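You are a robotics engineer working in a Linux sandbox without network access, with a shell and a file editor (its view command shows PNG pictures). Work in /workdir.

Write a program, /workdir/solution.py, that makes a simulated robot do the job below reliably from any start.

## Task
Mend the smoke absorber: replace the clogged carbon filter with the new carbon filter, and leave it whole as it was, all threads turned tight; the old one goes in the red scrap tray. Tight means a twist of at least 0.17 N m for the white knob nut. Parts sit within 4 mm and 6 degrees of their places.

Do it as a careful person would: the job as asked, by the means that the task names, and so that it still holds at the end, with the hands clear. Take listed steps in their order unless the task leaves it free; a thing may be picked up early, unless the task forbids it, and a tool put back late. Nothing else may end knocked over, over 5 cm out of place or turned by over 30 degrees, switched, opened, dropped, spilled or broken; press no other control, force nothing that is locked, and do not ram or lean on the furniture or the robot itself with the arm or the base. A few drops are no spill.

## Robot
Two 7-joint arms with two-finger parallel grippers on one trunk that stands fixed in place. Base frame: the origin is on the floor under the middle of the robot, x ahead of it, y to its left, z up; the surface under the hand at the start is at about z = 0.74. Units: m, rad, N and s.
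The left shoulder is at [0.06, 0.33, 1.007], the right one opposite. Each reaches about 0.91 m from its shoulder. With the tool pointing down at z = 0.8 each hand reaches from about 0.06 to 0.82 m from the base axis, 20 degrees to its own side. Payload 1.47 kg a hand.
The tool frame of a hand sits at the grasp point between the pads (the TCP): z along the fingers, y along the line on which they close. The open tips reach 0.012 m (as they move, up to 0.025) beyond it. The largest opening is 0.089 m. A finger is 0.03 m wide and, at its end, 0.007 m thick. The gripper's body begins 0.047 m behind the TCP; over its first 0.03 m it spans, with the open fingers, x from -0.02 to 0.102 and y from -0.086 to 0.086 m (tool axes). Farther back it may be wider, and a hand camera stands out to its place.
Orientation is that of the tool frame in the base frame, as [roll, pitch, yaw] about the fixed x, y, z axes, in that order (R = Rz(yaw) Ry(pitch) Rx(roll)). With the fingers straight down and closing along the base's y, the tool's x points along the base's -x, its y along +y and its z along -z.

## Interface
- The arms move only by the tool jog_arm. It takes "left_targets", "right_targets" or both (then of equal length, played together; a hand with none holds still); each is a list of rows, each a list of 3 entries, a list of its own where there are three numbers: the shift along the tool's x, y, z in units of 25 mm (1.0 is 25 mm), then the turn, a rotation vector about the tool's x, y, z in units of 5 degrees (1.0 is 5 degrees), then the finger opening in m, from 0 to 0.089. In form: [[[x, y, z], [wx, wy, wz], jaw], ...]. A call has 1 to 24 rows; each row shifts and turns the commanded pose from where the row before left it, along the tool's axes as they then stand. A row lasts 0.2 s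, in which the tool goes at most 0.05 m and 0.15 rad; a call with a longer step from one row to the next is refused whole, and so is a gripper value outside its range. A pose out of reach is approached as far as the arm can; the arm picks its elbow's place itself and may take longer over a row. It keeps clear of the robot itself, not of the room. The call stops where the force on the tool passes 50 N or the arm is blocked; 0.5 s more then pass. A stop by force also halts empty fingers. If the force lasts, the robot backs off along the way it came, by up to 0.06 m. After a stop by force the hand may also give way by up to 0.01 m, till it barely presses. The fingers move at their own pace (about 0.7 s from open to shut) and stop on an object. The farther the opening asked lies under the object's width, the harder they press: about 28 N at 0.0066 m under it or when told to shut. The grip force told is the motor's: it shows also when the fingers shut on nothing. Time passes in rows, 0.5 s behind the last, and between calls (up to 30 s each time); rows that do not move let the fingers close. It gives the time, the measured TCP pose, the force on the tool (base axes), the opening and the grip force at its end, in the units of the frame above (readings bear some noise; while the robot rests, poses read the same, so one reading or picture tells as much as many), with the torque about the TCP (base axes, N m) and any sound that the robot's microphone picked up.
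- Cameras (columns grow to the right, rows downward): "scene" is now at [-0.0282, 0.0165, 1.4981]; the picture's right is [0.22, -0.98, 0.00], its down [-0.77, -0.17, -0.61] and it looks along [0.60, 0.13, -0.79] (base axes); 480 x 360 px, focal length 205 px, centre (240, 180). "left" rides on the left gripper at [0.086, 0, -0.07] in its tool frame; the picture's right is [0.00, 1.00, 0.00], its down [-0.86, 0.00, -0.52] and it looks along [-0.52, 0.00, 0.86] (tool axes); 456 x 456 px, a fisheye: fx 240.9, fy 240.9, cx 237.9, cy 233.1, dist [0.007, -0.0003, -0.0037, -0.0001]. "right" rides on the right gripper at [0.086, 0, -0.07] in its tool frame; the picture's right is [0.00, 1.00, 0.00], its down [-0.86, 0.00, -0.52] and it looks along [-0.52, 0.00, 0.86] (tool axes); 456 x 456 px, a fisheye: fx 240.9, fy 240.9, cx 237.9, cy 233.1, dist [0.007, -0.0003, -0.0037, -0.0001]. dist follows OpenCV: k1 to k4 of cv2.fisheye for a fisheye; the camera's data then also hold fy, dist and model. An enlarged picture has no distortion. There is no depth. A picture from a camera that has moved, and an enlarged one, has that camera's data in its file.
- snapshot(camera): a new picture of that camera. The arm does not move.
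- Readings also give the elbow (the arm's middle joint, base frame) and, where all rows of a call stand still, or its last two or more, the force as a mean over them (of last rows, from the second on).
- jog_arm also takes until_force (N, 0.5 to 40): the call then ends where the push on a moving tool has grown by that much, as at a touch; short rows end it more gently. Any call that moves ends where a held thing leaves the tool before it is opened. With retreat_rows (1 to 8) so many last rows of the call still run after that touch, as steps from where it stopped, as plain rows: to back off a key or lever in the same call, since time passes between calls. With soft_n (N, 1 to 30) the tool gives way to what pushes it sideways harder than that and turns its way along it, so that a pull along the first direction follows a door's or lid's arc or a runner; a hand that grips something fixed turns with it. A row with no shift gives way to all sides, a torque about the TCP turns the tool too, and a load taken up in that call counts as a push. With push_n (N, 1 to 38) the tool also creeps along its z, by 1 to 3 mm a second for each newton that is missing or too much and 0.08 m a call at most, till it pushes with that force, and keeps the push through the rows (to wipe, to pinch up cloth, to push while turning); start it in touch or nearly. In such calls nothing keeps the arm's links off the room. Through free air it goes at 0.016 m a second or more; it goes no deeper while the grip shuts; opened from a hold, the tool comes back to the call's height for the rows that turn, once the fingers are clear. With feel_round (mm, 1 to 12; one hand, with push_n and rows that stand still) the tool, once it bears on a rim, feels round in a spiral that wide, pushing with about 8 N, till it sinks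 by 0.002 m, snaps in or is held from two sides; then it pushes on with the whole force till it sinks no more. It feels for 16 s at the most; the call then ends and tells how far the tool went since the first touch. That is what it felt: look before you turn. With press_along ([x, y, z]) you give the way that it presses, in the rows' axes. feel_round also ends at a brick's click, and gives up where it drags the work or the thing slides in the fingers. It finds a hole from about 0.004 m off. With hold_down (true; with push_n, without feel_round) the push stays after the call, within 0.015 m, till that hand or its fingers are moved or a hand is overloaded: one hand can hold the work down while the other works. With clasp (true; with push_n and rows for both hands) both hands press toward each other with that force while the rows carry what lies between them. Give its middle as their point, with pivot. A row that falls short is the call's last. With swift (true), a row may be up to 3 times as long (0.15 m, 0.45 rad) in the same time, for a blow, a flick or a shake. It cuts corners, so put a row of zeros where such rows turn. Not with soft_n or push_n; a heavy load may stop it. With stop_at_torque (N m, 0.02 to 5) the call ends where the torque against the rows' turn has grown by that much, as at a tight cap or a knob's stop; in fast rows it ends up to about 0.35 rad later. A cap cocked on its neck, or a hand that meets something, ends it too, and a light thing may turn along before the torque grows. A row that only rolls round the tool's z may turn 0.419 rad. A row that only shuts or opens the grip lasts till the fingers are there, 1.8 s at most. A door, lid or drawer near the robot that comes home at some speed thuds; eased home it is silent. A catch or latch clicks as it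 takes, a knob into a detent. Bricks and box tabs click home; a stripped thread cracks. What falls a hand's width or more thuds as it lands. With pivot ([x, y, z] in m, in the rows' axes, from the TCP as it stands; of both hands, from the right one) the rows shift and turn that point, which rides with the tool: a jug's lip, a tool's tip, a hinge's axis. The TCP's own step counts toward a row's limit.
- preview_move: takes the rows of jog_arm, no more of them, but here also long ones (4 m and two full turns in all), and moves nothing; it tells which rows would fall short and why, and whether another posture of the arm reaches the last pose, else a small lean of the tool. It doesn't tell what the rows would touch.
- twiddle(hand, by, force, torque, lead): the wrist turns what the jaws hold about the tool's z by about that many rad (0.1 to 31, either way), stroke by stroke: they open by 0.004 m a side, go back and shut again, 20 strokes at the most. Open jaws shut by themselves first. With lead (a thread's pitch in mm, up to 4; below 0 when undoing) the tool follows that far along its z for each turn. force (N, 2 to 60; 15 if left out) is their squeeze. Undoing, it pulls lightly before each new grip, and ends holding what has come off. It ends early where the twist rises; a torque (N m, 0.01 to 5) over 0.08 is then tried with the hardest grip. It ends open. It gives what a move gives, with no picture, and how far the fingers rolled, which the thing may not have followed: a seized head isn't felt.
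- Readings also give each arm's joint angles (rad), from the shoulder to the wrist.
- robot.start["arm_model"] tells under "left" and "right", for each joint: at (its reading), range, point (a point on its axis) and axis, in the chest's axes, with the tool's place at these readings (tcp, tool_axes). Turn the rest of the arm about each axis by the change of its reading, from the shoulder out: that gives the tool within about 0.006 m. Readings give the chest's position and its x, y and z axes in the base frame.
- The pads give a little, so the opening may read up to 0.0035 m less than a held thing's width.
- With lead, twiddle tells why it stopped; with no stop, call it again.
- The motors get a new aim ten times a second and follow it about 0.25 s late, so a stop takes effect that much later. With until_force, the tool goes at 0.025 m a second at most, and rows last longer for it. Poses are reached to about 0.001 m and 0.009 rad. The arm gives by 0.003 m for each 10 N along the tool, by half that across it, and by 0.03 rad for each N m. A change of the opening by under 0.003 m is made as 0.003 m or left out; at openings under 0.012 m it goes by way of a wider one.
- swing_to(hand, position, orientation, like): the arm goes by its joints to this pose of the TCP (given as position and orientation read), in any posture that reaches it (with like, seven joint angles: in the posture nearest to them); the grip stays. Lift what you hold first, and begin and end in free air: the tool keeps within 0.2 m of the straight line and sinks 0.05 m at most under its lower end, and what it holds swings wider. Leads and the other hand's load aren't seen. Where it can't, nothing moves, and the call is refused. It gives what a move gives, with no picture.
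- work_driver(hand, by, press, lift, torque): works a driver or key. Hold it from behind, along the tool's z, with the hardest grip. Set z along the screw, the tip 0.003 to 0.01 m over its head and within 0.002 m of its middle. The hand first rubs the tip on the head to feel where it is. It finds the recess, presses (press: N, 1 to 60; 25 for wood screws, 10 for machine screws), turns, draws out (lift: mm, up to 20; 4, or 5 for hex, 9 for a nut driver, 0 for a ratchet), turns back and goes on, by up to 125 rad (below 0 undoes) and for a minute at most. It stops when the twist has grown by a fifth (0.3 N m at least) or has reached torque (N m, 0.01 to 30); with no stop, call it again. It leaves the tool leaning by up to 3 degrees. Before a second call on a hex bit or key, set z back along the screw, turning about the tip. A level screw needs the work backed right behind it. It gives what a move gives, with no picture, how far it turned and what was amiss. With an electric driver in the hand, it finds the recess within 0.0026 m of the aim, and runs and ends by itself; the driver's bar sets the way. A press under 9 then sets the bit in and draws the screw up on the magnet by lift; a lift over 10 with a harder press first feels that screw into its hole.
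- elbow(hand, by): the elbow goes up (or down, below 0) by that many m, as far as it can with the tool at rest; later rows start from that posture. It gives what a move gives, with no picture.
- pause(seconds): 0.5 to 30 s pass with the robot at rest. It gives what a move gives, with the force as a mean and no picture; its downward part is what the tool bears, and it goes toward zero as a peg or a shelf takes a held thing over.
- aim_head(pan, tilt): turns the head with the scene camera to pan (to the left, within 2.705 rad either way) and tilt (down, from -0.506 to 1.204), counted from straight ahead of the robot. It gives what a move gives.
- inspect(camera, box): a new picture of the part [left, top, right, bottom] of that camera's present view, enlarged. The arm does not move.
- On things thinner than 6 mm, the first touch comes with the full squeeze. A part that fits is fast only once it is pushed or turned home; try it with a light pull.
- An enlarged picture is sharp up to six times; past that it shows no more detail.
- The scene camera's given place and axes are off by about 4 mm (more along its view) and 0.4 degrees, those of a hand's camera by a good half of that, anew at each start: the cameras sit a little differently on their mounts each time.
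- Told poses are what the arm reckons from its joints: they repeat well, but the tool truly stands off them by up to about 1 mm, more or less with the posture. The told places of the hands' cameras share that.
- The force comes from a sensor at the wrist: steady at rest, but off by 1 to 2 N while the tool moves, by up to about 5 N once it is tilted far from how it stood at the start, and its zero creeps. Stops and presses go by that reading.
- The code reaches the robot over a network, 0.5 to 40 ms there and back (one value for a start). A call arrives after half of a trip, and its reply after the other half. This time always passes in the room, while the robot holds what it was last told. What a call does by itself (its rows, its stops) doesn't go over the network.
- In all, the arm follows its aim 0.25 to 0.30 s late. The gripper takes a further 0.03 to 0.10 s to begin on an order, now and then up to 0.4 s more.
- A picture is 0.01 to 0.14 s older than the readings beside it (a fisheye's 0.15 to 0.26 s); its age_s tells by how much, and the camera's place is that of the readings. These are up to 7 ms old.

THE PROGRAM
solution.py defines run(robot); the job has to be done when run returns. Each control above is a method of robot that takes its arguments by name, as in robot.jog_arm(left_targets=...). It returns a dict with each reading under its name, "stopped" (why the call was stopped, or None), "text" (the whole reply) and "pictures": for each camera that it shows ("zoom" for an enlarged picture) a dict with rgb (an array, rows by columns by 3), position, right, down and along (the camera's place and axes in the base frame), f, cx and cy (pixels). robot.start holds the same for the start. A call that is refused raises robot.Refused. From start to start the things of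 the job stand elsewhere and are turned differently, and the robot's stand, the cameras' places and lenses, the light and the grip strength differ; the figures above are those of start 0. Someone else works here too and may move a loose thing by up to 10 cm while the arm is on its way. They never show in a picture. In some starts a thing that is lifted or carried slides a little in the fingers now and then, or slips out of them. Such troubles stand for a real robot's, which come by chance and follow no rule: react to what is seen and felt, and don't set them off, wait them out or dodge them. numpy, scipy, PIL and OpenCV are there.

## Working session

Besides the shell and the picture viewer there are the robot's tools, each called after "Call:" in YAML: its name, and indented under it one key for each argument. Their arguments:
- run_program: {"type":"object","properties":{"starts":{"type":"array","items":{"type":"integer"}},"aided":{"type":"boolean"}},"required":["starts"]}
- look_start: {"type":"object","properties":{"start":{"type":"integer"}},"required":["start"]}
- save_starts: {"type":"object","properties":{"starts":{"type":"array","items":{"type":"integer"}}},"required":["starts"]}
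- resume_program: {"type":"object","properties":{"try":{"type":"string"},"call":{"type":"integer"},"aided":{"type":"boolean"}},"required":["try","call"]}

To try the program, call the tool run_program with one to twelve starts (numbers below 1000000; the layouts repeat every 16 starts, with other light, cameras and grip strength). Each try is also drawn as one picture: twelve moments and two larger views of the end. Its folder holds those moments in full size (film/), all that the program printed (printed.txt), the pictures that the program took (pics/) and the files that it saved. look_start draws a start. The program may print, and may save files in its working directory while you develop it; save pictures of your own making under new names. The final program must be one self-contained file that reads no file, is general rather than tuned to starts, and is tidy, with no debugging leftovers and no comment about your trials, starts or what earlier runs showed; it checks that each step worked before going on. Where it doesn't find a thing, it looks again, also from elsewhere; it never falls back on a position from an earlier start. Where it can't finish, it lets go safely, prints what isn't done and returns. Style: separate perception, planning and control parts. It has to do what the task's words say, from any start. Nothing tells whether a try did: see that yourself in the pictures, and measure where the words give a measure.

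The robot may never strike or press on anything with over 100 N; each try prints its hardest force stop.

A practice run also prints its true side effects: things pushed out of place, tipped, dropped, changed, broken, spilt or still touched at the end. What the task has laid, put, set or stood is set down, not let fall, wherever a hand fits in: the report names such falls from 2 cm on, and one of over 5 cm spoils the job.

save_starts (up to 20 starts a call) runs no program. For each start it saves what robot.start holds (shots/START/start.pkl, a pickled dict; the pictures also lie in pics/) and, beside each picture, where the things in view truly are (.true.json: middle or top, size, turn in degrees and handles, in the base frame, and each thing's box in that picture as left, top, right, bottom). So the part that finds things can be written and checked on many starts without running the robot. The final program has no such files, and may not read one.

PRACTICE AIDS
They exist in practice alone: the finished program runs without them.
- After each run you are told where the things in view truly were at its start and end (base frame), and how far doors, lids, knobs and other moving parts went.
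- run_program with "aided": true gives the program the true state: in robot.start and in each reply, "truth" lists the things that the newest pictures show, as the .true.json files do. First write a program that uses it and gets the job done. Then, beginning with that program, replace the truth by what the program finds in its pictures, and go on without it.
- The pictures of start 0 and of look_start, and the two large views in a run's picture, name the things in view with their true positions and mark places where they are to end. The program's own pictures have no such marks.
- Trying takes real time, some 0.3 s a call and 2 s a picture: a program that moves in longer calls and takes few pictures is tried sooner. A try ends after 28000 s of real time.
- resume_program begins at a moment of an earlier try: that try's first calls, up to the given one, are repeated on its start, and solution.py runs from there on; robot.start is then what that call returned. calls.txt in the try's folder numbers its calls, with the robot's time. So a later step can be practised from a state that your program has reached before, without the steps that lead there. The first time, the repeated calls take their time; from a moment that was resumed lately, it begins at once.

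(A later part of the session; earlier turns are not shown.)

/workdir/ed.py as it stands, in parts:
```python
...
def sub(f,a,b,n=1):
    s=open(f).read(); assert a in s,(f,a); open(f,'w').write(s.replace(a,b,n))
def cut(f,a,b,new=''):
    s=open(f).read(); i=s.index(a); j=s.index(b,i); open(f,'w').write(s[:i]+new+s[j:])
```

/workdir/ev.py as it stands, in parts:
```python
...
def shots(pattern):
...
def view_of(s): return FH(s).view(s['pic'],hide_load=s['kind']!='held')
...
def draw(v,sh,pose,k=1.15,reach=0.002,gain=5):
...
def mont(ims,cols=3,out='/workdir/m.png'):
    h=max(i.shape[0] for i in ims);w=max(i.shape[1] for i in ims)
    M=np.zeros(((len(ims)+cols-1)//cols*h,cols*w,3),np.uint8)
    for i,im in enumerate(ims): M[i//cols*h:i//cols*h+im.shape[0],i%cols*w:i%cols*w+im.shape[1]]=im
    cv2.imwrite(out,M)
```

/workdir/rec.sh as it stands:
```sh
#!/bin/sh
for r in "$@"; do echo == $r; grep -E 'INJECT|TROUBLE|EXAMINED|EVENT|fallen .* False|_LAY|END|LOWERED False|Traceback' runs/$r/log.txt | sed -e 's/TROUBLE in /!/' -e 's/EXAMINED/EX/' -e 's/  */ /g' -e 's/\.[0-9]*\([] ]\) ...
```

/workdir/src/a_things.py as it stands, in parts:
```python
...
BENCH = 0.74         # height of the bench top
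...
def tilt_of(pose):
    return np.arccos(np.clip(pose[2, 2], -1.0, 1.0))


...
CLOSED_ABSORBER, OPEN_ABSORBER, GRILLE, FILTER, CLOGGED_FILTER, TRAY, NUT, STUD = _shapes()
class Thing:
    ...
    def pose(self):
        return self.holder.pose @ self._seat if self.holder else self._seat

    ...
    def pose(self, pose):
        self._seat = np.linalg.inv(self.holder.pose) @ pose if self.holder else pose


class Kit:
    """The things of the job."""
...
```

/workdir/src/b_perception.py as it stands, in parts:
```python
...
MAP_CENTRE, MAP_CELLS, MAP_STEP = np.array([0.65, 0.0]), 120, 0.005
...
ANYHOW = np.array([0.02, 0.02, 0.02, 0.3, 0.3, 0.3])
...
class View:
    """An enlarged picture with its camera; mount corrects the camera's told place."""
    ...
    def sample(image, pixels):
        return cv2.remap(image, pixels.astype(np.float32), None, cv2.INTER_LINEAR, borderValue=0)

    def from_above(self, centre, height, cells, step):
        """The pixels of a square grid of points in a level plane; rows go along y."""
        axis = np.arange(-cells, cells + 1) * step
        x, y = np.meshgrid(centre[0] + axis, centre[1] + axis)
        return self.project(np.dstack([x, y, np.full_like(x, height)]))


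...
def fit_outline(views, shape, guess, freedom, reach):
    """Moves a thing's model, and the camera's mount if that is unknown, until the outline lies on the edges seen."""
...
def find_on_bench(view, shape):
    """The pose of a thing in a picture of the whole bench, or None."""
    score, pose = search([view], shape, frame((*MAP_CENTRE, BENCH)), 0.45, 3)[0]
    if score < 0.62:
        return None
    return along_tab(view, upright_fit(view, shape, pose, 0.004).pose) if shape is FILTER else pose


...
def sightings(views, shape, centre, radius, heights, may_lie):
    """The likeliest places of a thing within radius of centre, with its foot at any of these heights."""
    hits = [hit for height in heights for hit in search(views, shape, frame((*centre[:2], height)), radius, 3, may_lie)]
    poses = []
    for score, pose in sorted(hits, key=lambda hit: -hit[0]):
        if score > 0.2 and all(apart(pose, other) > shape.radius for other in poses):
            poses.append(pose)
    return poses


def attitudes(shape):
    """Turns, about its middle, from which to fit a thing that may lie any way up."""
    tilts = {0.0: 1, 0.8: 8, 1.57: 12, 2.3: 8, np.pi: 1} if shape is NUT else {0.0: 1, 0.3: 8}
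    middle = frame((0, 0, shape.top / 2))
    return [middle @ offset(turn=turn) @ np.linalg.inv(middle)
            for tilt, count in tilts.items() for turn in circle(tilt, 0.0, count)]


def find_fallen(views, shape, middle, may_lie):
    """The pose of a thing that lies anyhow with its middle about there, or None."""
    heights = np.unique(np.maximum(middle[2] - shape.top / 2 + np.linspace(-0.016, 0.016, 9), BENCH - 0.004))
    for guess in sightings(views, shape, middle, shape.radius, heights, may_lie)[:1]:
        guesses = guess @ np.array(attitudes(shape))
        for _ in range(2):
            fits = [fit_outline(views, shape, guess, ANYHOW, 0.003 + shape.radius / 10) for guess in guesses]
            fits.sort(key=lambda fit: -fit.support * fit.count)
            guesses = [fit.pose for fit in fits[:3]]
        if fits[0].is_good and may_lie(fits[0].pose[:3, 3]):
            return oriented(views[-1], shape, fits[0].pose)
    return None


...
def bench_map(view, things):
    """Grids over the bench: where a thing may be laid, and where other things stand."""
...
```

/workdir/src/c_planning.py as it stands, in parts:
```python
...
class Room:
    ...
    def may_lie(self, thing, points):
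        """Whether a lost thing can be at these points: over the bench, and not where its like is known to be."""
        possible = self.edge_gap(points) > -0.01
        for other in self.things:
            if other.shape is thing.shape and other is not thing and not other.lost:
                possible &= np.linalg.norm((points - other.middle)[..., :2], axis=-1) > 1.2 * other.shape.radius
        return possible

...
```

```bash
cd /workdir && sed -n 301,600p src/e_job.py
```

```text
    def _onward(self, hand, goals):
        plan = self.planner.onward(hand.load, goals, hand.side, np.linalg.inv(hand.hold))
        if plan is None:
            raise Trouble(f"there is no way to bring the {hand.load.name} to its place")
        return plan

    def line_up(self, hand, goals):
        """Carries the load to over a goal, and looks at both; gives the goal as it is seen."""
        thing, holder = hand.load, goals.holder
        for _ in range(3):
            plan = self._onward(hand, goals)
            goal = Goals(plan.goal, holder)
            vantage = None if holder is None else plan.goal if thing.shape is NUT else self.planner.vantage(thing, plan)
            if vantage is not None:
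                self._carry(hand, vantage)
                if not self.scout.sight(hand, holder):
                    raise self.scout.missed(holder)
            if apart(goal.poses[0], plan.goal) < 0.015:
                self._carry(hand, goal.poses[0])
                slid = thing is not self.kit.absorber and self.scout.check_hold(hand) > 0.002
                if slid and thing.shape is NUT and holder:
                    raise Trouble(f"the {thing.name} has slid in the fingers")
                return goal.poses[0]
        raise Trouble(f"the {holder.name} does not stay in place")

    def lower(self, hand, goal, snug=None):
        """Lowers the load by touch; tells whether it is borne at the goal. A fit is pushed home to within snug."""
        target = goal @ np.linalg.inv(hand.hold)
        hand.settle(raised(target, hand.aim[2, 3] - target[2, 3]))
        borne = hand.feel(raised(target, -0.012), 10.0 if hand.load is self.kit.absorber else TOUCH)
        if snug and hand.pose[2, 3] - target[2, 3] > snug:
            borne = hand.feel(raised(target, -0.012), PUSH)
        return borne and hand.pose[2, 3] - target[2, 3] < (snug or 0.007)

    def deliver(self, hand, goals):
        """Sets the load down at one of its goals, and looks whether it lies there."""
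        thing = hand.load
        for _ in range(3):
            goal = self.line_up(hand, goals)
            if self.lower(hand, goal, 0.003 if goals.holder is self.kit.absorber else None):
                break
            self.lift(hand)
        else:
            if goals.holder:
                goals.holder.lost = True
            raise Trouble(f"the {thing.name} does not come down at its place")
        hand.let_go()
        self.kit.put(thing, goal, goals.holder)
        self.scout.locate(self.withdraw(hand), thing, np.linalg.inv(hand.hold))

    def _lay_down(self, hand):
        """Lets a fallen nut go on the bench, as near to upright as its grasp allows."""
        nut = hand.load
        goal = self._onward(hand, self.planner.landings(nut, np.linalg.inv(hand.hold))).goal
        self.scout.go(hand, self._over(hand, goal))
        if not self.lower(hand, goal):
            raise Trouble(f"the {nut.name} does not come down on the bench")
        hand.let_go()
        nut.lost = True
        self.withdraw(hand)

    def withdraw(self, hand):
        """Takes an empty hand up and off whatever is between its fingers."""
        if hand.aim[2, 3] < CLEAR - 0.003:
            if hand.gap > max(hand.jaw + 0.002, 0.003):
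                hand.set_jaw(min(hand.gap + 0.012, FULLY_OPEN))
            hand.glide(raised(hand.aim, CLEAR - hand.aim[2, 3]))
        return hand

    def free_hands(self):
        """Gets the hands empty and clear: a load goes back where it came from, or else onto the bench."""
        for hand in self.hands.values():
            if hand.load:
                origin, self.origin = self.origin, None
                hand.set_jaw(SHUT)
                self.lift(hand)
                if hand.load.fallen and hand.load.shape is NUT:
                    self._lay_down(hand)
                else:
                    self.deliver(hand, origin or self.planner.spots_for(hand.load))
            self.withdraw(hand)

    def give_up(self):
        """Leaves the hands empty; a load that has no other place is set down on what is under it."""
        with suppress(Trouble):
            self.free_hands()
        for hand in self.hands.values():
            with suppress(Trouble):
                if hand.load:
                    hand.feel(raised(hand.aim, BENCH - 0.005 - hand.load_pose[2, 3]))
                    hand.let_go()
                self.withdraw(hand)


class Job:
    def __init__(self, robot):
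        rig = Rig(robot)
        self.kit = Kit()
        self.hands = {side: Hand(rig, side) for side in SIDES}
        self.scout = Scout(rig, self.hands, self.kit)
        self.handler = Handler(self.scout)
        self.home = None   # where the absorber stood

    @property
    def planner(self):
        return self.scout.planner

    def steps(self):
        kit, (first, second) = self.kit, self.kit.nuts
        return [("find the things", self.get_ready),
                ("bring the absorber within reach", self.bring_within_reach),
                ("take the first nut off", lambda: self.take_off(first)),
                ("take the second nut off", lambda: self.take_off(second)),
                ("lay the grille aside", lambda: self.handler.move(kit.grille, self.planner.spots_for(kit.grille))),
                ("put the clogged filter in the tray", lambda: self.handler.move(kit.old_filter, tray_goals(kit.tray))),
                ("fit the new filter", lambda: self.handler.move(kit.new_filter, seat_goals(kit.absorber, FILTER_SEAT))),
                ("fit the grille", lambda: self.handler.move(kit.grille, seat_goals(kit.absorber, BODY_TOP))),
                ("screw the first nut tight", lambda: self.screw_on(first)),
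                ("screw the second nut tight", lambda: self.screw_on(second)),
                ("put the absorber back", self.put_back),
                ("take the hands away", self.scout.park)]

    def attempt(self, step):
        """Does a step; after a trouble it tidies up and begins the step anew."""
        for tries_left in reversed(range(TRIES)):
            try:
                self.handler.free_hands()
                self.scout.find_lost()
                self.handler.right_nuts()
                return step()
            except Trouble:
                if not tries_left:
                    raise

    # ---- the absorber's place ----

    def get_ready(self):
        for hand in self.hands.values():
            hand.swing(first_route(hand.arm, hand.joints))
        self.scout.survey()

    def bring_within_reach(self):
        absorber = self.kit.absorber
        self.scout.calibrate(self.scout.nearest_hand(absorber.middle))
        if self.home is None:
            self.home = absorber.pose
        pose = self.planner.work_pose(absorber, self.kit.tray, self.kit.new_filter)
        if pose is None:
            raise Trouble("no place on the bench puts the absorber in reach")
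        self.handler.move(absorber, Goals(pose))

    def put_back(self):
        absorber = self.kit.absorber
        moved = apart(self.home, absorber.pose) > 0.01 or abs(wrap(yaw_of(self.home) - yaw_of(absorber.pose))) > 0.1
        if moved and self.planner.transfer(absorber, Goals(self.home)):
            self.handler.move(absorber, Goals(self.home))

    # ---- nuts ----

    def wrench(self, nut):
        """The hand that suits turning this nut."""
        costs = {hand: self.planner.wrench_costs(side, self.kit.stud(nut)[None])[0] for side, hand in self.hands.items()}
        if not np.isfinite(min(costs.values())):
            raise Trouble(f"the {nut.name} is out of reach")
        return min(costs, key=costs.get)

    def reach_for(self, nut, wind):
        """Brings the open fingers around a nut on its stud, with the wrist wound to this angle."""
        hand = self.wrench(nut)
        grasp = frame((0, 0, TIP_GAP + FINGERTIP)) @ DOWN
        upright = hand.arm.upright((nut.pose @ grasp)[:3, 3])
        self.scout.locate(hand, nut, np.linalg.inv(nut.pose) @ upright)
        hand.jaw = opening_for(NUT)
        hand.wind_to(wind)
        nut.pose = frame(nut.pose[:3, 3], yaw_of(hand.aim) + np.pi)
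        self.handler.reach(hand, nut, grasp)
        return hand, grasp

    def rise_of(self, nut):
        return nut.pose[2, 3] - BENCH - NUT_SEAT

    def unscrew(self, nut):
        """Turns a nut off its stud; gives the hand that then holds it."""
        hand, grasp = self.reach_for(nut, STROKE / 2)
        for _ in range(16):
            hand.set_jaw(SHUT if self.rise_of(nut) < PITCH / 2 else LIGHT_GRIP)
            if not hand.grips(NUT):
                raise Trouble(f"the fingers missed the {nut.name}")
            rise = min(PITCH * STROKE / (2 * np.pi), NUT_TRAVEL - self.rise_of(nut))
            if hand.roll(-STROKE, rise):
                raise Trouble(f"the {nut.name} does not turn")
            nut.pose = raised(nut.pose, rise)
            if self.rise_of(nut) > NUT_TRAVEL - PITCH / 2 and hand.pulls_free():
                hand.take(nut, grasp)
                self.handler.origin = None
                self.handler.lift_off(hand)
                return hand
            hand.set_jaw(opening_for(NUT))
            hand.roll(STROKE)
        raise Trouble(f"the {nut.name} does not come off")

    def take_off(self, nut):
        if nut.holder:
            hand = self.unscrew(nut)
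            self.handler.deliver(hand, self.planner.spots_beside_grille(nut, self.kit.grille))
        else:
            self.handler.move(nut, self.planner.spots_beside_grille(nut, self.kit.grille))

    def set_on_stud(self, hand, goal):
        """Lowers the held nut over its stud; where it meets the stud's end, it tries round about."""
        for shift in np.vstack([np.zeros(3), circle(0.0018, 0.0, 6)]):
            if self.handler.lower(hand, frame(shift) @ goal, 0.001):
                return True
            hand.glide(raised(hand.aim, 0.003))
        return False

    def start_thread(self, nut):
        """Sets a nut on its stud, and turns it until the thread holds it."""
        goals = Goals(self.kit.stud(nut, NUT_TRAVEL) @ frame(yaw=np.radians(np.arange(0, 360, 30))), self.kit.absorber)
        hand = self.handler.fetch(nut, goals, [self.wrench(nut).side])
        height = self.handler.line_up(hand, goals)[2, 3]
        hand.wind_to(-STROKE / 2)
        stud = self.scout.measure_stud(hand, self.kit.stud(nut))
        if not self.set_on_stud(hand, frame((*stud[:2, 3], height), yaw_of(hand.load_pose))):
            raise Trouble(f"the {nut.name} does not go over its stud")
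        hand.set_jaw(LIGHT_GRIP)
        hand.roll(STROKE, height - 2.5 * PITCH - (hand.aim @ hand.hold)[2, 3], stop_at_torque=0.2)
        if hand.pulls_free():
            raise Trouble(f"the {nut.name} does not take its thread")
        hand.let_go()
        self.kit.put(nut, self.kit.stud(nut, NUT_TRAVEL - PITCH), self.kit.absorber)
        self.handler.withdraw(hand)

    def screw_on(self, nut):
        if nut.holder is None:
            self.start_thread(nut)
        hand, _ = self.reach_for(nut, -STROKE / 2)
        for _ in range(14):
            hand.set_jaw(LIGHT_GRIP)
            sink = min(PITCH * STROKE / (2 * np.pi), self.rise_of(nut))
            stiff = hand.roll(STROKE, -sink, stop_at_torque=0.15)
            nut.pose = raised(nut.pose, 0.0 if stiff else -sink)
            hand.set_jaw(opening_for(NUT))
            if (stiff or sink < PITCH / 10) and self.tighten(hand):
                return self.check_seat(hand, nut)
            hand.wind_to(-STROKE / 2)
        raise Trouble(f"the {nut.name} does not get tight")

    @staticmethod
    def tighten(hand):
        """Tells whether the nut takes the torque, and takes it again without turning on."""
        hand.wind_to(-1.0)
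        for attempt in range(4):
            turned = hand.tighten(TIGHT)
            if turned is None or (attempt and turned < 0.15):
                return turned is not None
        return False

    def check_seat(self, hand, nut):
        """Feels whether a tight nut is down on the grille; one that has jammed higher up is taken off again."""
        seated = frame((*hand.aim[:2, 3], BENCH + NUT_SEAT + NUT.top + FINGERTIP), yaw_of(hand.aim) + np.pi) @ DOWN
        hand.glide(raised(seated, NUT_TRAVEL + 0.004))
        hand.set_jaw(0.014)
        if not hand.feel(raised(seated, -0.004)):
            raise Trouble(f"the {nut.name} is not on its stud")
        rise = hand.pose[2, 3] - seated[2, 3]
        self.handler.withdraw(hand)
        nut.pose = self.kit.stud(nut, rise if rise > 0.0025 else 0.0)
        if rise > 0.0025:
            self.take_off(nut)
            raise Trouble(f"the {nut.name} has jammed over its seat")


def run(robot):
    job = Job(robot)
    steps = job.steps()
    for done, (_, step) in enumerate(steps):
        try:
            job.attempt(step)
        except Trouble as trouble:
            job.handler.give_up()
            print(f"Stopped, since {trouble}. Not done: {'; '.join(name for name, _ in steps[done:])}.")
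            return
    print("The smoke absorber is mended.")
```

```bash
cd /workdir && cat src/z_debug.py src/x_inj.py src/x_exp.py ev.py ed.py lg.sh ss.py
```

```text
# ---- development hooks (not part of the final program) ----
import pickle, time, traceback, zlib
np.set_printoptions(precision=2, suppress=True, linewidth=200)
_f = open('log.txt', 'a')
D = dict(job=None, truth=[], n=0, pics=[], width=0, t0=time.time())
def log(*a):
    _f.write(' '.join(map(str, a)) + '\n'); _f.flush()
TRUE = {'smoke absorber': 'smoke absorber', 'scrap tray': 'scrap tray', 'new filter': 'new carbon filter',
        'clogged filter': 'clogged carbon filter', 'grille': 'absorber grille', 'first nut': 'white knob nut', 'second nut': 'white knob nut'}
def true_of(name, near):
    c = [t for t in D['truth'] if t['name'] == TRUE.get(name) and 'centre' in t]
    return min(c, key=lambda t: np.linalg.norm(np.array(t['centre']) - near[:3, 3])) if c else None
def versus(thing, pose):
    t = true_of(thing.name, pose)
    if not t: return ''
    mid = place(pose, [[0, 0, thing.shape.height / 2]])[0]
    return f"err{(np.array(t['centre'])[:2] - mid[:2]) * 1e3} dz{(t['foot_top_z'][0] - pose[2, 3]) * 1e3:.1f} yaw{np.degrees(wrap(np.radians(t['yaw']) - yaw_of(pose), np.pi)):.0f} tilt{t['tilt']}"
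LAST = {}
def in_hand(h):
    t = true_of(h.load.name, h.load_pose)
    if not t: return ''
    return f"rel{(np.linalg.inv(h.pose) @ [*t['centre'], 1])[:3] * 1e3}"
def watch(truth):
    held = [TRUE.get(h.load.name) for h in D['job'].hands.values() if h.load]
    if 'smoke absorber' in held: LAST.clear(); return
    for t in truth or []:
        if 'centre' not in t or t['name'] not in list(TRUE.values()) + ['leaflet']: continue
        c = np.array(t['centre']); old = LAST.setdefault(t['name'], [])
        if t['name'] in held: old.clear(); continue
        d = [np.linalg.norm(c - o) for o in old]
        if len(old) == (2 if 'nut' in t['name'] else 1) and min(d) > 0.006: log('EVENT', t['name'], 'moved', old[int(np.argmin(d))] * 1e3, '->', c * 1e3, 'tilt', t['tilt'])
        if d and (min(d) < 0.02 or len(old) == (2 if 'nut' in t['name'] else 1)): old[int(np.argmin(d))] = c
        else: old.append(c)
_call = Rig.call
def call(self, control, **a):
    D['n'] += 1
    stopped = _call(self, control, **a); r = self.readings; D['truth'] = r.get('truth', D['truth'])
    side = a.get('hand') or ('left' if 'left_targets' in a else 'right')
    h = D['job'].hands[side]; rows = a.get(side + '_targets', [])
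    extra = [l[:150] for l in r['text'].split('\n') if l and not l.startswith(('left_', 'right_', 'chest', 'head', 'time_s', 'stopped in', 'left joints allow', 'right joints allow', 'stops so far'))]
    opts = {k: v for k, v in a.items() if k in ('until_force', 'stop_at_torque', 'push_n', 'feel_round')}
    like = f" dq{abs(np.array(a['like']) - h.joints).max():.2f}" if 'like' in a else ''
    watch(r.get('truth'))
    log(f"  {D['n']} {r['time_s']} {control[:5]} {side[0]} n{len(rows)}{opts or ''}{like} p{h.pose[:3, 3] * 1e3} q3/7 {h.joints[[2, 6]]} w{h.arm.width(h.joints):.3f} F{np.array(r[side + '_force'])} T{r[side + '_ft_torque'][2]} gap{h.gap * 1e3:.1f}",
        ('HELD ' + versus(h.load, h.load_pose) + ' ' + in_hand(h)) if h.load else '', (stopped or '')[:200], extra or '')
    return stopped
Rig.call = call
_enlarge = Rig.enlarge
def enlarge(self, camera, corners):
    D['n'] += 1
    z = self.robot.inspect(camera=camera, box=[int(v) for v in corners]); D['truth'] = z.get('truth', D['truth']); pic = z['pictures']['zoom']; watch(z.get('truth'))
    j = D['job']; h = j.hands.get(camera)
    D['pics'].append(dict(n=D['n'], camera=camera, pic=pic, truth=z.get('truth'), who=[f.name for f in traceback.extract_stack()[-6:-1] if f.name != 'wrapped'],
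                          things={t.name: t.pose for t in j.kit.things}, tool=h and h.pose, mount=h and h.mount, gap=h and h.gap, hold=h and h.hold, load=h and h.load and h.load.name))
    log('  picture', len(D['pics']) - 1, camera)
    return pic
Rig.enlarge = enlarge
_fit = fit_outline
def fit_outline(views, shape, guess, *a):
    f = _fit(views, shape, guess, *a); d = np.linalg.inv(guess) @ f.pose
    if any(x.name == 'find_fallen' for x in traceback.extract_stack()[-4:]): D.setdefault('fits', []).append((f.support * f.count, f.support, f.count)); return f
    log(f"    fit {[k for k, v in globals().items() if v is shape][0]} sup{f.support:.2f} n{f.count} d{d[:3, 3] * 1e3}{np.degrees(turn_of(d))}", f"mount{f.mount[:3, 3] * 1e3}{np.degrees(turn_of(f.mount))}" if len(views) > 1 else '')
    return f
_find_fallen = find_fallen
def find_fallen(views, shape, *a):
    D['fits'] = [(0, 0, 0)]; p = _find_fallen(views, shape, *a)
    log(f"    fallen {[k for k, v in globals().items() if v is shape][0]} {p is not None} sup/n {np.array(max(D['fits'])[1:])}")
    return p
_search = search
def search(view, shape, guess, radius, *a):
    r = _search(view, shape, guess, radius, *a)
    if any(x.name == 'find_fallen' for x in traceback.extract_stack()[-5:]): return r
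    log(f"    search {[k for k, v in globals().items() if v is shape][0]} r{radius} {np.array([s for s, _ in r])} d{(r[0][1] - guess)[:2, 3] * 1e3}")
    return r
def trace(cls, name):
    fn = getattr(cls, name)
    def wrapped(self, *a, **k):
        names = [x.name if isinstance(x, Thing) else x.side for x in a if isinstance(x, (Thing, Hand))]
        if name != 'sight': log(name.upper(), *names)
        try:
            r = fn(self, *a, **k)
        except Trouble as t:
            if not hasattr(t, 'logged'): t.logged = True; log('TROUBLE in', name, t)
            raise
        if name == 'sight': log('SIGHT', *names, r is not None, 'fallen' * a[1].fallen, versus(a[1], a[1].pose), f"mytilt{np.degrees(tilt_of(a[1].pose)):.0f}")
        if name == 'examine': log('EXAMINED', *names, r, versus(a[1], a[1].pose), f"mytilt{np.degrees(tilt_of(a[1].pose)):.0f}", a[2] * 1e3)
        if name == 'check_hold': log('HOLD', versus(a[0].load, a[0].load_pose), f'slid{r * 1e3:.1f}')
        if name == 'lower': log('LOWERED', r, f'over{(a[0].load_pose[2, 3] - a[1][2, 3]) * 1e3:.1f}', a[0].load.name, a[2:])
        return r
    setattr(cls, name, wrapped)
for _c, _names in ((Scout, 'survey sight locate check_hold measure_stud _find_near examine'), (Handler, 'move _pick reach line_up lower deliver give_up lift_off _lay_down'),
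                   (Job, 'get_ready bring_within_reach put_back unscrew take_off start_thread screw_on check_seat reach_for')):
    for _n in _names.split(): trace(_c, _n)
_attempt = Job.attempt
_find_lost = Scout.find_lost
def find_lost(self):
    try: _find_lost(self)
    except Trouble as t:
        log('TROUBLE in find_lost', t); raise
Scout.find_lost = find_lost
_init = Job.__init__
def init(self, robot):
    D['job'] = self; _init(self, robot)
Job.__init__ = init
_run = run
def run(robot):
    try:
        _run(robot)
    except Exception:
        log(traceback.format_exc()); print(traceback.format_exc()[-400:])
    finally:
        log('END real', round(time.time() - D['t0']))
        pickle.dump(D['pics'], open('shots.pkl', 'wb'))

# ---- injected drops (development only) ----
INJ = dict(rng=None, n=0)
SALT, P_NUT, P_PLATE = 1, 0.9, 0.5
def _want(hand):
    if INJ['rng'] is None:
        INJ['rng'] = np.random.default_rng(zlib.crc32(hand.rig.robot.start['pictures']['scene']['rgb'].tobytes()) + SALT)
    t = hand.load
    key = (t.name, D['job'].kit.new_filter.holder is None)
    if t.shape is CLOSED_ABSORBER or key in INJ: return None
    INJ[key] = True
    r = INJ['rng']
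    return (r.random() < 0.5, r.random()) if r.random() < (P_NUT if t.shape is NUT else P_PLATE) else None
def _drop(hand):
    log('INJECT drop', hand.load.name, hand.load_pose[:3, 3] * 1e3)
    hand.jaw = hand.gap + 0.007; hand.rest()
_lift, _carry0 = Handler.lift, Handler._carry
def lift(self, hand):
    w = _want(hand)
    if w and w[0]:
        hand.feel(raised(hand.aim, 0.015 + 0.06 * w[1]), 7.0); _drop(hand)
    INJ['carry'] = w and w[1]
    return _lift(self, hand)
def carry(self, hand, goal):
    part = INJ.pop('carry', None)
    if part:
        over = self._over(hand, goal); poses = path(hand.aim, over, hand.arm.turn(hand.aim, over), 20)
        hand.glide(poses[int(part * 19)], hand.arm.turn(hand.aim, poses[int(part * 19)])); _drop(hand)
    return _carry0(self, hand, goal)
Handler.lift, Handler._carry = lift, carry

SALT, ROUNDS = 1, 5
def _run(robot):
    job = Job(robot); kit, H = job.kit, job.handler
    rng = np.random.default_rng(zlib.crc32(robot.start['pictures']['scene']['rgb'].tobytes()) + SALT)
    for _, step in job.steps()[:3]: job.attempt(step)
    nut = kit.nuts[0]
    for k in range(ROUNDS):
        def drop():
            if st: return
            # drop it somewhere between its parking place and a stud
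            target = kit.stud(kit.nuts[rng.integers(2)]) @ frame((rng.normal(0, 0.03), rng.normal(0, 0.05), 0))
            goals = Goals(frame((*kit.stud(nut)[:2, 3], BENCH + 0.08), np.arange(12) * np.pi / 6), kit.absorber)
            hand = H.fetch(nut, goals)
            part = rng.uniform(0.3, 1.0)
            pose = hand.arm.drawn_in(frame(part * (target - hand.load_pose)[:3, 3] * (1, 1, 0)) @ hand.aim)
            hand.glide(pose, 0.0)
            hand.glide(hand.aim @ offset(turn=(0, rng.normal(0, 0.25), 0)))
            st.append(1)
            log('INJECT drop', hand.load_pose[:3, 3] * 1e3); hand.jaw = hand.gap + 0.007; hand.rest()
        st = []
        try: job.attempt(drop)
        except Trouble as t:
            print('round', k, t); return
    print('all rounds done')
"""Offline bench: replays the pictures of runs through the perception."""
import pickle,glob,re,sys,time
for f in 'a_things b_perception c_planning d_control'.split(): exec(open(f'/workdir/src/{f}.py').read())
np.set_printoptions(precision=2,suppress=True,linewidth=190)
TRUE = {'smoke absorber': 'smoke absorber', 'scrap tray': 'scrap tray', 'new filter': 'new carbon filter',
        'clogged filter': 'clogged carbon filter', 'grille': 'absorber grille', 'first nut': 'white knob nut', 'second nut': 'white knob nut'}
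SH={'scrap tray':TRAY,'new filter':FILTER,'clogged filter':CLOGGED_FILTER,'grille':GRILLE,'first nut':NUT,'second nut':NUT}
def true_of(s,name,near):
    c=[t for t in s['truth'] or [] if t['name']==TRUE[name] and 'centre' in t]
    return min(c,key=lambda t:np.linalg.norm(np.array(t['centre'])-near[:3,3])) if c else None
def tp(t):
    c=np.array(t['centre']);c[2]=t['foot_top_z'][0];return frame(c,np.radians(t['yaw']))
class FH(Hand):
    def __init__(self,s):
        self._p,self._g,self.mount,self.hold=s['tool'],s['gap'],s['mount'],s['hold']
        self.load=s['load'] and Thing(s['load'],SH.get(s['load'],CLOSED_ABSORBER),frame())
    pose=property(lambda self:self._p); gap=property(lambda self:self._g)
def shots(pattern):
    for d in sorted(glob.glob('/workdir/runs/'+pattern)):
        try: P=pickle.load(open(d+'/shots.pkl','rb'))
        except Exception: continue
        L=open(d+'/log.txt').read()
        for m in re.finditer(r'  picture (\d+) (left|right)\n((?:    .*\n)*)(.*)',L):
            s=P[int(m[1])]; s['id']=d.split('/')[-1]+':'+m[1]; s['log']=m[3]; s['after']=m[4]
            k=re.match(r'SIGHT \w+ (.*?) (True|False)( fallen)?',m[4])
            if k:
                s['kind']='fallen' if k[3] else 'sight'; s['name']=k[1]; s['ok']=k[2]=='True'
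                s['shape']=SH.get(k[1]) or globals()[re.search(r'(\w+_ABSORBER)',m[3])[1]]
            elif 'check_hold' in s['who']: s['kind']='held'; s['name']=s['load']; s['shape']=SH[s['load']]
            elif 'measure_stud' in s['who']: s['kind']='stud'; s['name']=s['load']; s['shape']=STUD
            else: s['kind']='other'
            yield s
def view_of(s): return FH(s).view(s['pic'],hide_load=s['kind']!='held')
def shname(sh): return [k for k,v in globals().items() if v is sh and k.isupper()][0]
def draw(v,sh,pose,k=1.15,reach=0.002,gain=5):
    im=cv2.resize(v.rgb.astype(np.uint8)[:,:,::-1],None,fx=k,fy=k,interpolation=cv2.INTER_CUBIC).copy()
    m=cv2.resize(v.seen,im.shape[1::-1])<0.5; im[m]=(im[m]*0.6+np.array([0,0,60])).astype(np.uint8)
    P,N,F,C=find_edges(v,sh,pose,reach); U=v.project(place(pose,P))
    for u,f,c in zip(U,F,C):
        a=tuple(((u+.5)*k).astype(int)); b=tuple(((u+.5+(f-u)*gain)*k).astype(int))
        if c: cv2.line(im,a,b,(0,255,255),1)
        cv2.circle(im,a,2,(0,0,255) if c else (255,0,255),-1)
    return im
def mont(ims,cols=3,out='/workdir/m.png'):
    h=max(i.shape[0] for i in ims);w=max(i.shape[1] for i in ims)
    M=np.zeros(((len(ims)+cols-1)//cols*h,cols*w,3),np.uint8)
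    for i,im in enumerate(ims): M[i//cols*h:i//cols*h+im.shape[0],i%cols*w:i%cols*w+im.shape[1]]=im
    cv2.imwrite(out,M)
A,B,C,D,J,Z=['/workdir/src/%s.py'%n for n in 'a_things b_perception c_planning d_control e_job z_debug'.split()]
def sub(f,a,b,n=1):
    s=open(f).read(); assert a in s,(f,a); open(f,'w').write(s.replace(a,b,n))
def cut(f,a,b,new=''):
    s=open(f).read(); i=s.index(a); j=s.index(b,i); open(f,'w').write(s[:i]+new+s[j:])
#!/bin/sh
# lg.sh RUN pattern before after [width]
grep -B${3:-8} -A${4:-8} -E "$2" runs/$1/log.txt | sed -e 's/jog_a //' -e 's/q3\/7 \[[^]]*\] w[0-9.]* //' -e "s/{'until_force': /uf/" -e "s/{'stop_at_torque': /st/" -e 's/stopped in row/STOP/' -e 's/(left hand)://' -e 's/(right hand)://' -e 's/  */ /g' | cut -c1-${5:-170}
import sys,pickle,cv2,numpy as np
P=pickle.load(open('runs/%s/shots.pkl'%sys.argv[1],'rb'))
idx=[int(a) for a in sys.argv[2:]]
ims=[]
for i in idx:
    im=P[i]['pic']['rgb'][...,::-1]
    s=520/max(im.shape[:2]); im=cv2.resize(im,None,fx=s,fy=s,interpolation=cv2.INTER_AREA)
    c=np.zeros((520,520,3),np.uint8); c[:im.shape[0],:im.shape[1]]=im
    cv2.putText(c,'%d %s'%(i,P[i]['who'][-3:]),(4,14),0,0.45,(0,255,255),1); ims.append(c)
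while len(ims)%3: ims.append(np.zeros((520,520,3),np.uint8))
cv2.imwrite('m.png',np.vstack([np.hstack(ims[i:i+3]) for i in range(0,len(ims),3)]))
```

```bash
cd /workdir && ./rec.sh 018_start5 | head -70; ./rec.sh 018_start12 | head -50
```

```text
== 018_start5
INJECT drop [518 -73 845]
EX left first nut True err[0 0] dz-17 tilt90 mytilt94 [ 522 -145 747 ]
 fallen NUT False sup/n [ 0 116 ]
EX left first nut False err[0 0] dz-17 tilt90 mytilt94 [ 519 -143 751]
!locate the first nut is not at its place
EX left first nut True err[-0 0] dz-17 tilt90 mytilt94 [ 522 -144 747 ]
 fallen NUT False sup/n [ 0 112 ]
EX left first nut False err[-0 0] dz-17 tilt90 mytilt94 [ 520 -143 752]
!locate the first nut is not at its place
EX left first nut True err[0 0] dz-17 tilt90 mytilt93 [ 522 -144 747 ]
 fallen NUT False sup/n [ 0 111 ]
EX left first nut False err[0 0] dz-17 tilt90 mytilt93 [ 519 -143 752 ]
!locate the first nut is not at its place
EX left first nut True err[0 0] dz-17 tilt90 mytilt94 [ 522 -143 747 ]
 fallen NUT False sup/n [ 0 113 ]
EX left first nut False err[0 0] dz-17 tilt90 mytilt94 [ 519 -143 751]
!locate the first nut is not at its place
 fallen NUT False sup/n [ 0 112 ]
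EX left first nut False err[0 0] dz-17 tilt90 mytilt94 [ 522 -144 747 ]
 fallen NUT False sup/n [ 0 116 ]
EX right first nut False err[0 0] dz-17 tilt90 mytilt94 [ 703 -107 822 ]
 fallen NUT False sup/n [ 0 43 ]
EX right first nut False err[0 0] dz-17 tilt90 mytilt94 [ 715 -115 784]
 fallen NUT False sup/n [0 0]
EX right first nut False err[0 0] dz-17 tilt90 mytilt94 [ 729 -119 747 ]
 fallen NUT False sup/n [ 0 115 ]
EX left first nut False err[0 0] dz-17 tilt90 mytilt94 [ 522 -144 747 ]
 fallen NUT False sup/n [ 0 67 ]
EX left first nut False err[0 0] dz-17 tilt90 mytilt94 [529 213 747 ]
 fallen NUT False sup/n [ 0 71 ]
EX left first nut False err[0 0] dz-17 tilt90 mytilt94 [554 214 747 ]
 fallen NUT False sup/n [ 0 71 ]
EX left first nut False err[0 0] dz-17 tilt90 mytilt94 [636 225 747 ]
 fallen NUT False sup/n [ 0 110 ]
EX right first nut False err[0 0] dz-17 tilt90 mytilt94 [ 703 -107 822 ]
 fallen NUT False sup/n [ 0 46 ]
EX right first nut False err[0 0] dz-17 tilt90 mytilt94 [ 715 -115 784]
 fallen NUT False sup/n [ 0 64 ]
EX left first nut False err[0 0] dz-17 tilt90 mytilt94 [775 238 766]
 fallen NUT False sup/n [ 0 52 ]
EX left first nut False err[0 0] dz-17 tilt90 mytilt94 [760 227 822 ]
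 fallen NUT False sup/n [ 0 51 ]
EX left first nut False err[0 0] dz-17 tilt90 mytilt94 [927 260 766]
 fallen NUT False sup/n [ 0 70 ]
EX left first nut False err[0 0] dz-17 tilt90 mytilt94 [529 213 747 ]
 fallen NUT False sup/n [ 0 72 ]
EX left first nut False err[0 0] dz-17 tilt90 mytilt94 [637 225 747]
 fallen NUT False sup/n [ 0 64 ]
EX left first nut False err[0 0] dz-17 tilt90 mytilt94 [552 214 747 ]
 fallen NUT False sup/n [ 0 116 ]
EX right first nut False err[0 0] dz-17 tilt90 mytilt94 [ 703 -107 822 ]
 fallen NUT False sup/n [ 0 71 ]
EX right first nut False err[0 0] dz-17 tilt90 mytilt94 [ 715 -115 784]
 fallen NUT False sup/n [0 0]
EX right first nut False err[0 0] dz-17 tilt90 mytilt94 [ 729 -120 747 ]
EX left first nut True err[-0 0] dz-17 tilt90 mytilt94 [ 522 -144 747 ]
 fallen NUT False sup/n [ 0 117 ]
EX left first nut False err[-0 0] dz-17 tilt90 mytilt94 [ 520 -143 752]
!locate the first nut is not at its place
EX left first nut True err[-0 0] dz-17 tilt90 mytilt92 [ 522 -143 747 ]
 fallen NUT False sup/n [ 0 108 ]
EX left first nut False err[-0 0] dz-17 tilt90 mytilt92 [ 520 -143 752]
!locate the first nut is not at its place
 fallen NUT False sup/n [ 0 115 ]
EX left first nut False err[-0 0] dz-17 tilt90 mytilt92 [ 522 -143 747 ]
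 fallen NUT False sup/n [ 0 113 ]
EX right first nut False err[-0 0] dz-17 tilt90 mytilt92 [ 703 -107 822 ]
 fallen NUT False sup/n [ 0 67 ]
EX right first nut False err[-0 0] dz-17 tilt90 mytilt92 [ 715 -115 784]
== 018_start12
INJECT drop [559 147 842]
EX left first nut True err[ 0 -1] dz0 tilt0 mytilt0 [569 148 822 ]
EX left first nut True err[ 0 -0] dz0 tilt0 mytilt1 [569 148 822]
_LAY_DOWN left
EX left first nut True err[-0 -1] dz0 tilt0 mytilt0 [448 -92 747 ]
INJECT drop [488 42 839]
EX left first nut True err[-0 -0] dz-15 tilt90 mytilt83 [501 17 747 ]
     11 !_pick there is no way to move the first nut
END real 526
```

```bash
cd /workdir && grep -E 'fallen NUT|EXAMINED|picture' runs/018_start5/log.txt | sed -n 8,40p | cut -c1-140; cat t6.py
```

```text
  picture 7 left
  picture 8 left
  picture 9 left
  picture 10 left
  picture 11 left
  picture 12 left
  picture 13 left
  picture 14 left
  picture 15 left
  picture 16 left
  picture 17 left
  picture 18 left
  picture 19 left
    fallen NUT True sup/n [  0.76 120.  ]
EXAMINED left first nut True err[0.05 0.22] dz-17.4 yaw89 tilt90 mytilt94 [ 522.84 -145.74  747.5 ]
  picture 20 left
  picture 21 left
  picture 22 left
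    fallen NUT False sup/n [  0.74 116.  ]
EXAMINED left first nut False err[0.05 0.22] dz-17.4 yaw89 tilt90 mytilt94 [ 519.95 -143.22  751.95]
  picture 23 left
  picture 24 left
  picture 25 left
  picture 26 left
  picture 27 left
  picture 28 left
    fallen NUT True sup/n [  0.74 116.  ]
EXAMINED left first nut True err[-0.03  0.26] dz-17.7 yaw89 tilt90 mytilt94 [ 522.45 -144.05  747.5 ]
  picture 29 left
  picture 30 left
  picture 31 left
    fallen NUT False sup/n [  0.72 112.  ]
EXAMINED left first nut False err[-0.03  0.26] dz-17.7 yaw89 tilt90 mytilt94 [ 520.03 -143.26  752.17]
from ev import *
import ev
ims=[]
_f=ev.fit_outline; F=[]
def ff(*a): 
    f=_f(*a); F.append(f); return f
ev.fit_outline=ff
for r in ['014_start0','014_start3','014_start8','014_start12','014_start15']:
    P=pickle.load(open(f'runs/{r}/shots.pkl','rb')); L=open(f'runs/{r}/log.txt').read()
    ci=[int(m[1]) for m in re.finditer(r'picture (\d+) \w+\nXSHOT close',L)]; wi=[int(m[1]) for m in re.finditer(r'picture (\d+) \w+\nXSHOT wide',L)]
    print(r,ci,wi)
    for s in P: s['kind']='x'
    for k in range(0,len(ci),3):
        S=[P[i] for i in ci[k:k+3]]; W=[view_of(P[i]) for i in wi[k:k+3]]
        V=[view_of(s) for s in S]
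        # which thing is in the middle of the close view
        cands=[t for t in S[0]['truth'] if 'centre' in t and t['name'] in ('white knob nut','absorber grille','clogged carbon filter','new carbon filter')]
        t=min(cands,key=lambda t:sum(np.linalg.norm(v.project(np.array(t['centre']))-np.array(v.seen.shape[::-1])/2) for v in V))
        sh={'white knob nut':NUT,'absorber grille':GRILLE,'clogged carbon filter':CLOGGED_FILTER,'new carbon filter':FILTER}[t['name']]
        c=np.array(t['centre']); t0=time.time()
        hits=sightings(W,sh,c+(0.03,0.02,0),0.13,LANDINGS,None)
        print('  wide',t['name'],[((h[:3,3]-c+(0,0,sh.height/2))*1e3).round() for h in hits[:4]],len(hits),'%.1fs'%(time.time()-t0)); t0=time.time()
        h=min(hits,key=lambda h:np.linalg.norm(h[:2,3]-c[:2]))
        p=find_fallen(V,sh,h[:3,3]+(0,0,sh.top/2),lambda p:np.ones(p.shape[:-1],bool)); f=max(F[-3:],key=lambda f:f.support*f.count)
        print('  tilt',t['tilt'],'got %.0f'%np.degrees(tilt_of(f.pose)),p is not None,(place(f.pose,[[0,0,sh.height/2]])[0]-c)*1e3,'sup %.2f n %d'%(f.support,f.count),'%.1fs'%(time.time()-t0))
        ims+=[cv2.resize(draw(v,sh,f.pose,k=1,reach=.001,gain=1),(260,260)) for v in V]
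mont(ims,6)
```

```bash
cd /workdir && cat > t10.py <<'E'
from ev import *
ims=[]
for r in sys.argv[1:]:
    P=pickle.load(open(f'runs/{r}/shots.pkl','rb'))
    v=View(P[0]['pic']); kit=Kit()
    for t in kit.loose: t.pose=find_on_bench(v,t.shape)
    free,cl=bench_map(v,kit.loose)
    px=v.from_above(MAP_CENTRE,BENCH,MAP_CELLS,MAP_STEP)
    im=v.sample(v.rgb,px).astype(np.uint8)[...,::-1].copy()
    im=cv2.resize(im,None,fx=2.5,fy=2.5)
    for m,c in ((free,(0,255,255)),(cl,(0,0,255))):
        cs=cv2.findContours(cv2.resize(m.astype(np.uint8),None,fx=2.5,fy=2.5,interpolation=0),cv2.RETR_LIST,cv2.CHAIN_APPROX_NONE)[0]
        cv2.drawContours(im,cs,-1,c,1)
    ims.append(np.ascontiguousarray(im.transpose(1,0,2)[::-1,::-1][100:520]))
mont(ims,2)
E
python t10.py 018_start5 018_start12 018_start2 018_start9
```

```text
(no output)
```

View /workdir/m.png

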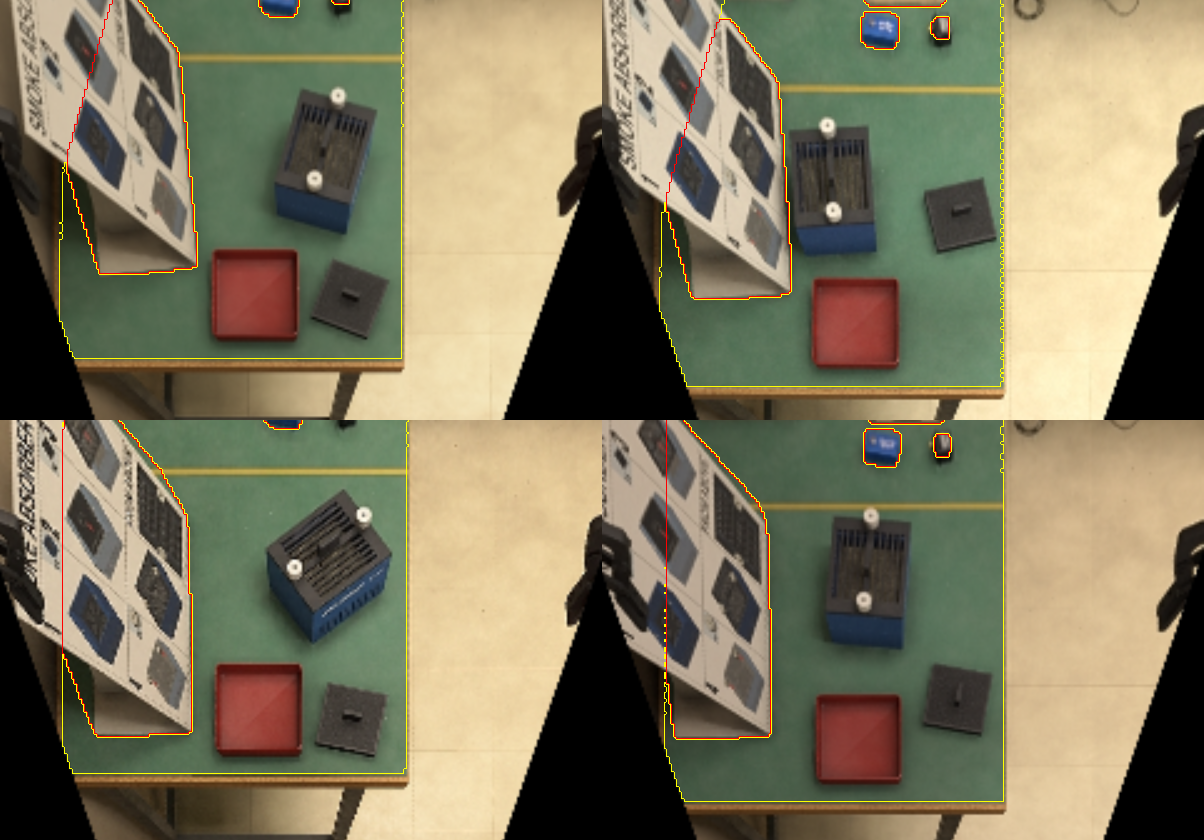

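```bash
cd /workdir && cat > t11.py <<'E'
from ev import *
import ev
_f=ev.fit_outline; F=[]
def ff(*a): 
    f=_f(*a); F.append(f); return f
ev.fit_outline=ff
r=sys.argv[1]; P=pickle.load(open(f'runs/{r}/shots.pkl','rb'))
for s in P: s['kind']='x'
k=int(sys.argv[2]); S=P[k:k+3]; V=[view_of(s) for s in S]
mid=np.array([float(x) for x in sys.argv[3:6]])/1e3
p=find_fallen(V,NUT,mid,lambda p:np.ones(p.shape[:-1],bool))
print(p)
for f in F[-3:]: print(f.support,f.count,f.pose[:3,3],np.degrees(tilt_of(f.pose)))
print({k:v[:3,3] for k,v in S[0]['things'].items()})
f=max(F[-3:],key=lambda f:f.support*f.count)
mont([cv2.resize(draw(v,NUT,f.pose,k=1,reach=.001,gain=1),(360,360)) for v in V],3)
E
python t11.py 018_start5 20 520 -143 752; grep -n 'TROUBLE\|EXAMINED' runs/018_start5/log.txt | head -3
```

```text
None
0.47468354430379744 75 [ 0.51 -0.15  0.75] 95.62455475431645
0.4430379746835443 70 [ 0.51 -0.15  0.75] 98.02759273838886
0.30718954248366015 47 [ 0.53 -0.14  0.76] 86.79598390059162
{'smoke absorber': array([ 0.63, -0.09,  0.74]), 'scrap tray': array([0.45, 0.09, 0.74]), 'new filter': array([ 0.44, -0.1 ,  0.74]), 'clogged filter': array([ 0.63, -0.09,  0.78]), 'grille': array([ 0.63, -0.09,  0.81]), 'first nut': array([ 0.51, -0.15,  0.75]), 'second nut': array([ 0.71, -0.11,  0.81])}
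218:EXAMINED left first nut True err[0.05 0.22] dz-17.4 yaw89 tilt90 mytilt94 [ 522.84 -145.74  747.5 ]
233:EXAMINED left first nut False err[0.05 0.22] dz-17.4 yaw89 tilt90 mytilt94 [ 519.95 -143.22  751.95]
234:TROUBLE in locate the first nut is not at its place
```

```bash
cd /workdir && python - <<'E'
from ed import *
cut(B,"        guesses = guess @ np.array(attitudes(shape))","        if fits[0].is_good and may_lie","""        guesses, fits = guess @ np.array(attitudes(shape)), []
        for reach in (0.003 + shape.radius / 10, 0.001 + shape.radius / 20):
            fits += [fit_outline(views, shape, guess, ANYHOW, reach) for guess in guesses]
            fits.sort(key=lambda fit: -fit.support * fit.count)
            guesses = [fit.pose for fit in fits[:3]]
""")
sub(B,"        if score > 0.2 and all(apart","        if score > 0.2 and may_lie(pose[:3, 3]) and all(apart")
E
python t11.py 018_start5 20 520 -143 752; ./rec.sh 018_start2 | grep -v 'fallen NUT False' | awk '{k=$0; sub(/\[[^]]*\]$/,"",k); if (k!=p) print; p=k}' | head -60
```

```text
[[ 0.01 -0.22  0.98  0.51]
 [ 0.01  0.98  0.22 -0.14]
 [-1.    0.    0.01  0.75]
 [ 0.    0.    0.    1.  ]]
0.6987179487179487 109 [ 0.51 -0.14  0.75] 88.74505388046518
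0.6967741935483871 108 [ 0.51 -0.14  0.75] 88.73712737142975
0.35526315789473684 54 [ 0.53 -0.14  0.75] 84.48456735691458
{'smoke absorber': array([ 0.63, -0.09,  0.74]), 'scrap tray': array([0.45, 0.09, 0.74]), 'new filter': array([ 0.44, -0.1 ,  0.74]), 'clogged filter': array([ 0.63, -0.09,  0.78]), 'grille': array([ 0.63, -0.09,  0.81]), 'first nut': array([ 0.51, -0.15,  0.75]), 'second nut': array([ 0.71, -0.11,  0.81])}
== 018_start2
INJECT drop [609 -6 840]
EX left first nut True err[ 0 -0] dz-15 tilt90 mytilt89 [597 -25 822 ]
_LAY_DOWN left
EX right first nut True err[-0 -0] dz0 tilt0 mytilt0 [ 550 -147 747 ]
INJECT drop [616 -96 841]
EX right first nut False err[-6 1] dz-33 tilt24 mytilt9 [ 702 -123 822 ]
EX right first nut True err[0 0] dz-5 tilt24 mytilt24 [608 -96 822 ]
EX left first nut True err[ 0 -0] dz-5 tilt24 mytilt23 [610 -94 821]
_LAY_DOWN left
EX left first nut True err[ 0 -1 ] dz1 tilt0 mytilt1 [623 139 747 ]
INJECT drop [675 -16 839]
EX right first nut True err[0 0] dz0 tilt0 mytilt0 [673 -14 822 ]
_LAY_DOWN right
EX left first nut True err[ 0 -1] dz1 tilt0 mytilt0 [601 107 747 ]
INJECT drop [555 -97 840]
EX left first nut True err[-0 -1] dz1 tilt0 mytilt1 [560 -86 747 ]
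_LAY_DOWN left
EX left first nut True err[ 0 -0] dz1 tilt0 mytilt1 [620 133 747 ]
INJECT drop [549 -50 841]
EVENT white knob nut moved [ 351 -389 52] -> [ 165 -640 13] tilt 90
EVENT white knob nut moved [ 165 -640 13] -> [ 146 -666 13] tilt 90
EX right first nut False err[151 -74 ] dz-26 tilt0 mytilt16 [ 702 -123 822 ]
EX left first nut False err[151 -74 ] dz-26 tilt0 mytilt16 [592 229 766]
EX right first nut False err[151 -74 ] dz-26 tilt0 mytilt16 [ 701 -123 822 ]
EX left first nut False err[151 -74 ] dz-26 tilt0 mytilt16 [608 228 766]
EX right first nut False err[151 -74 ] dz-26 tilt0 mytilt16 [ 702 -123 822 ]
EX left first nut False err[151 -74 ] dz-26 tilt0 mytilt16 [594 232 747 ]
!find_lost the first nut is not to be found
EX right first nut False err[151 -74 ] dz-26 tilt0 mytilt16 [ 702 -123 822 ]
EX left first nut False err[151 -74 ] dz-26 tilt0 mytilt16 [600 233 747 ]
EX right first nut False err[151 -74 ] dz-26 tilt0 mytilt16 [ 702 -123 822 ]
EX left first nut False err[151 -74 ] dz-26 tilt0 mytilt16 [605 228 766]
EX right first nut False err[151 -74 ] dz-26 tilt0 mytilt16 [ 701 -123 822 ]
EX left first nut False err[151 -74 ] dz-26 tilt0 mytilt16 [595 232 747]
!find_lost the first nut is not to be found
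EX right first nut False err[151 -74 ] dz-26 tilt0 mytilt16 [ 603 -174 822 ]
EX left first nut False err[151 -74 ] dz-26 tilt0 mytilt16 [592 229 766]
EX right first nut False err[151 -74 ] dz-26 tilt0 mytilt16 [ 702 -123 822 ]
EX left first nut False err[151 -74 ] dz-26 tilt0 mytilt16 [603 228 766]
EX right first nut False err[151 -74 ] dz-26 tilt0 mytilt16 [ 702 -123 822 ]
EX left first nut False err[151 -74 ] dz-26 tilt0 mytilt16 [595 228 766]
!find_lost the first nut is not to be found
EX right first nut False err[151 -74 ] dz-26 tilt0 mytilt16 [ 702 -123 822 ]
EX left first nut False err[151 -74 ] dz-26 tilt0 mytilt16 [593 229 766]
EX right first nut False err[151 -74 ] dz-26 tilt0 mytilt16 [ 701 -123 822 ]
EX left first nut False err[151 -74 ] dz-26 tilt0 mytilt16 [609 228 766]
EX right first nut False err[151 -74 ] dz-26 tilt0 mytilt16 [ 702 -123 822 ]
EX left first nut False err[151 -74 ] dz-26 tilt0 mytilt16 [590 229 766]
!find_lost the first nut is not to be found
EX right first nut False err[151 -74 ] dz-26 tilt0 mytilt16 [ 702 -123 822 ]
EX left first nut False err[151 -74 ] dz-26 tilt0 mytilt16 [599 233 747 ]
EX right first nut False err[151 -74 ] dz-26 tilt0 mytilt16 [ 702 -123 822 ]
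EX left first nut False err[151 -74 ] dz-26 tilt0 mytilt16 [609 228 766]
EX left first nut True err[ 97 -352] dz53 tilt0 mytilt100 [577 228 784]
      7 !_pick there is no way to move the first nut
END real 4796
```

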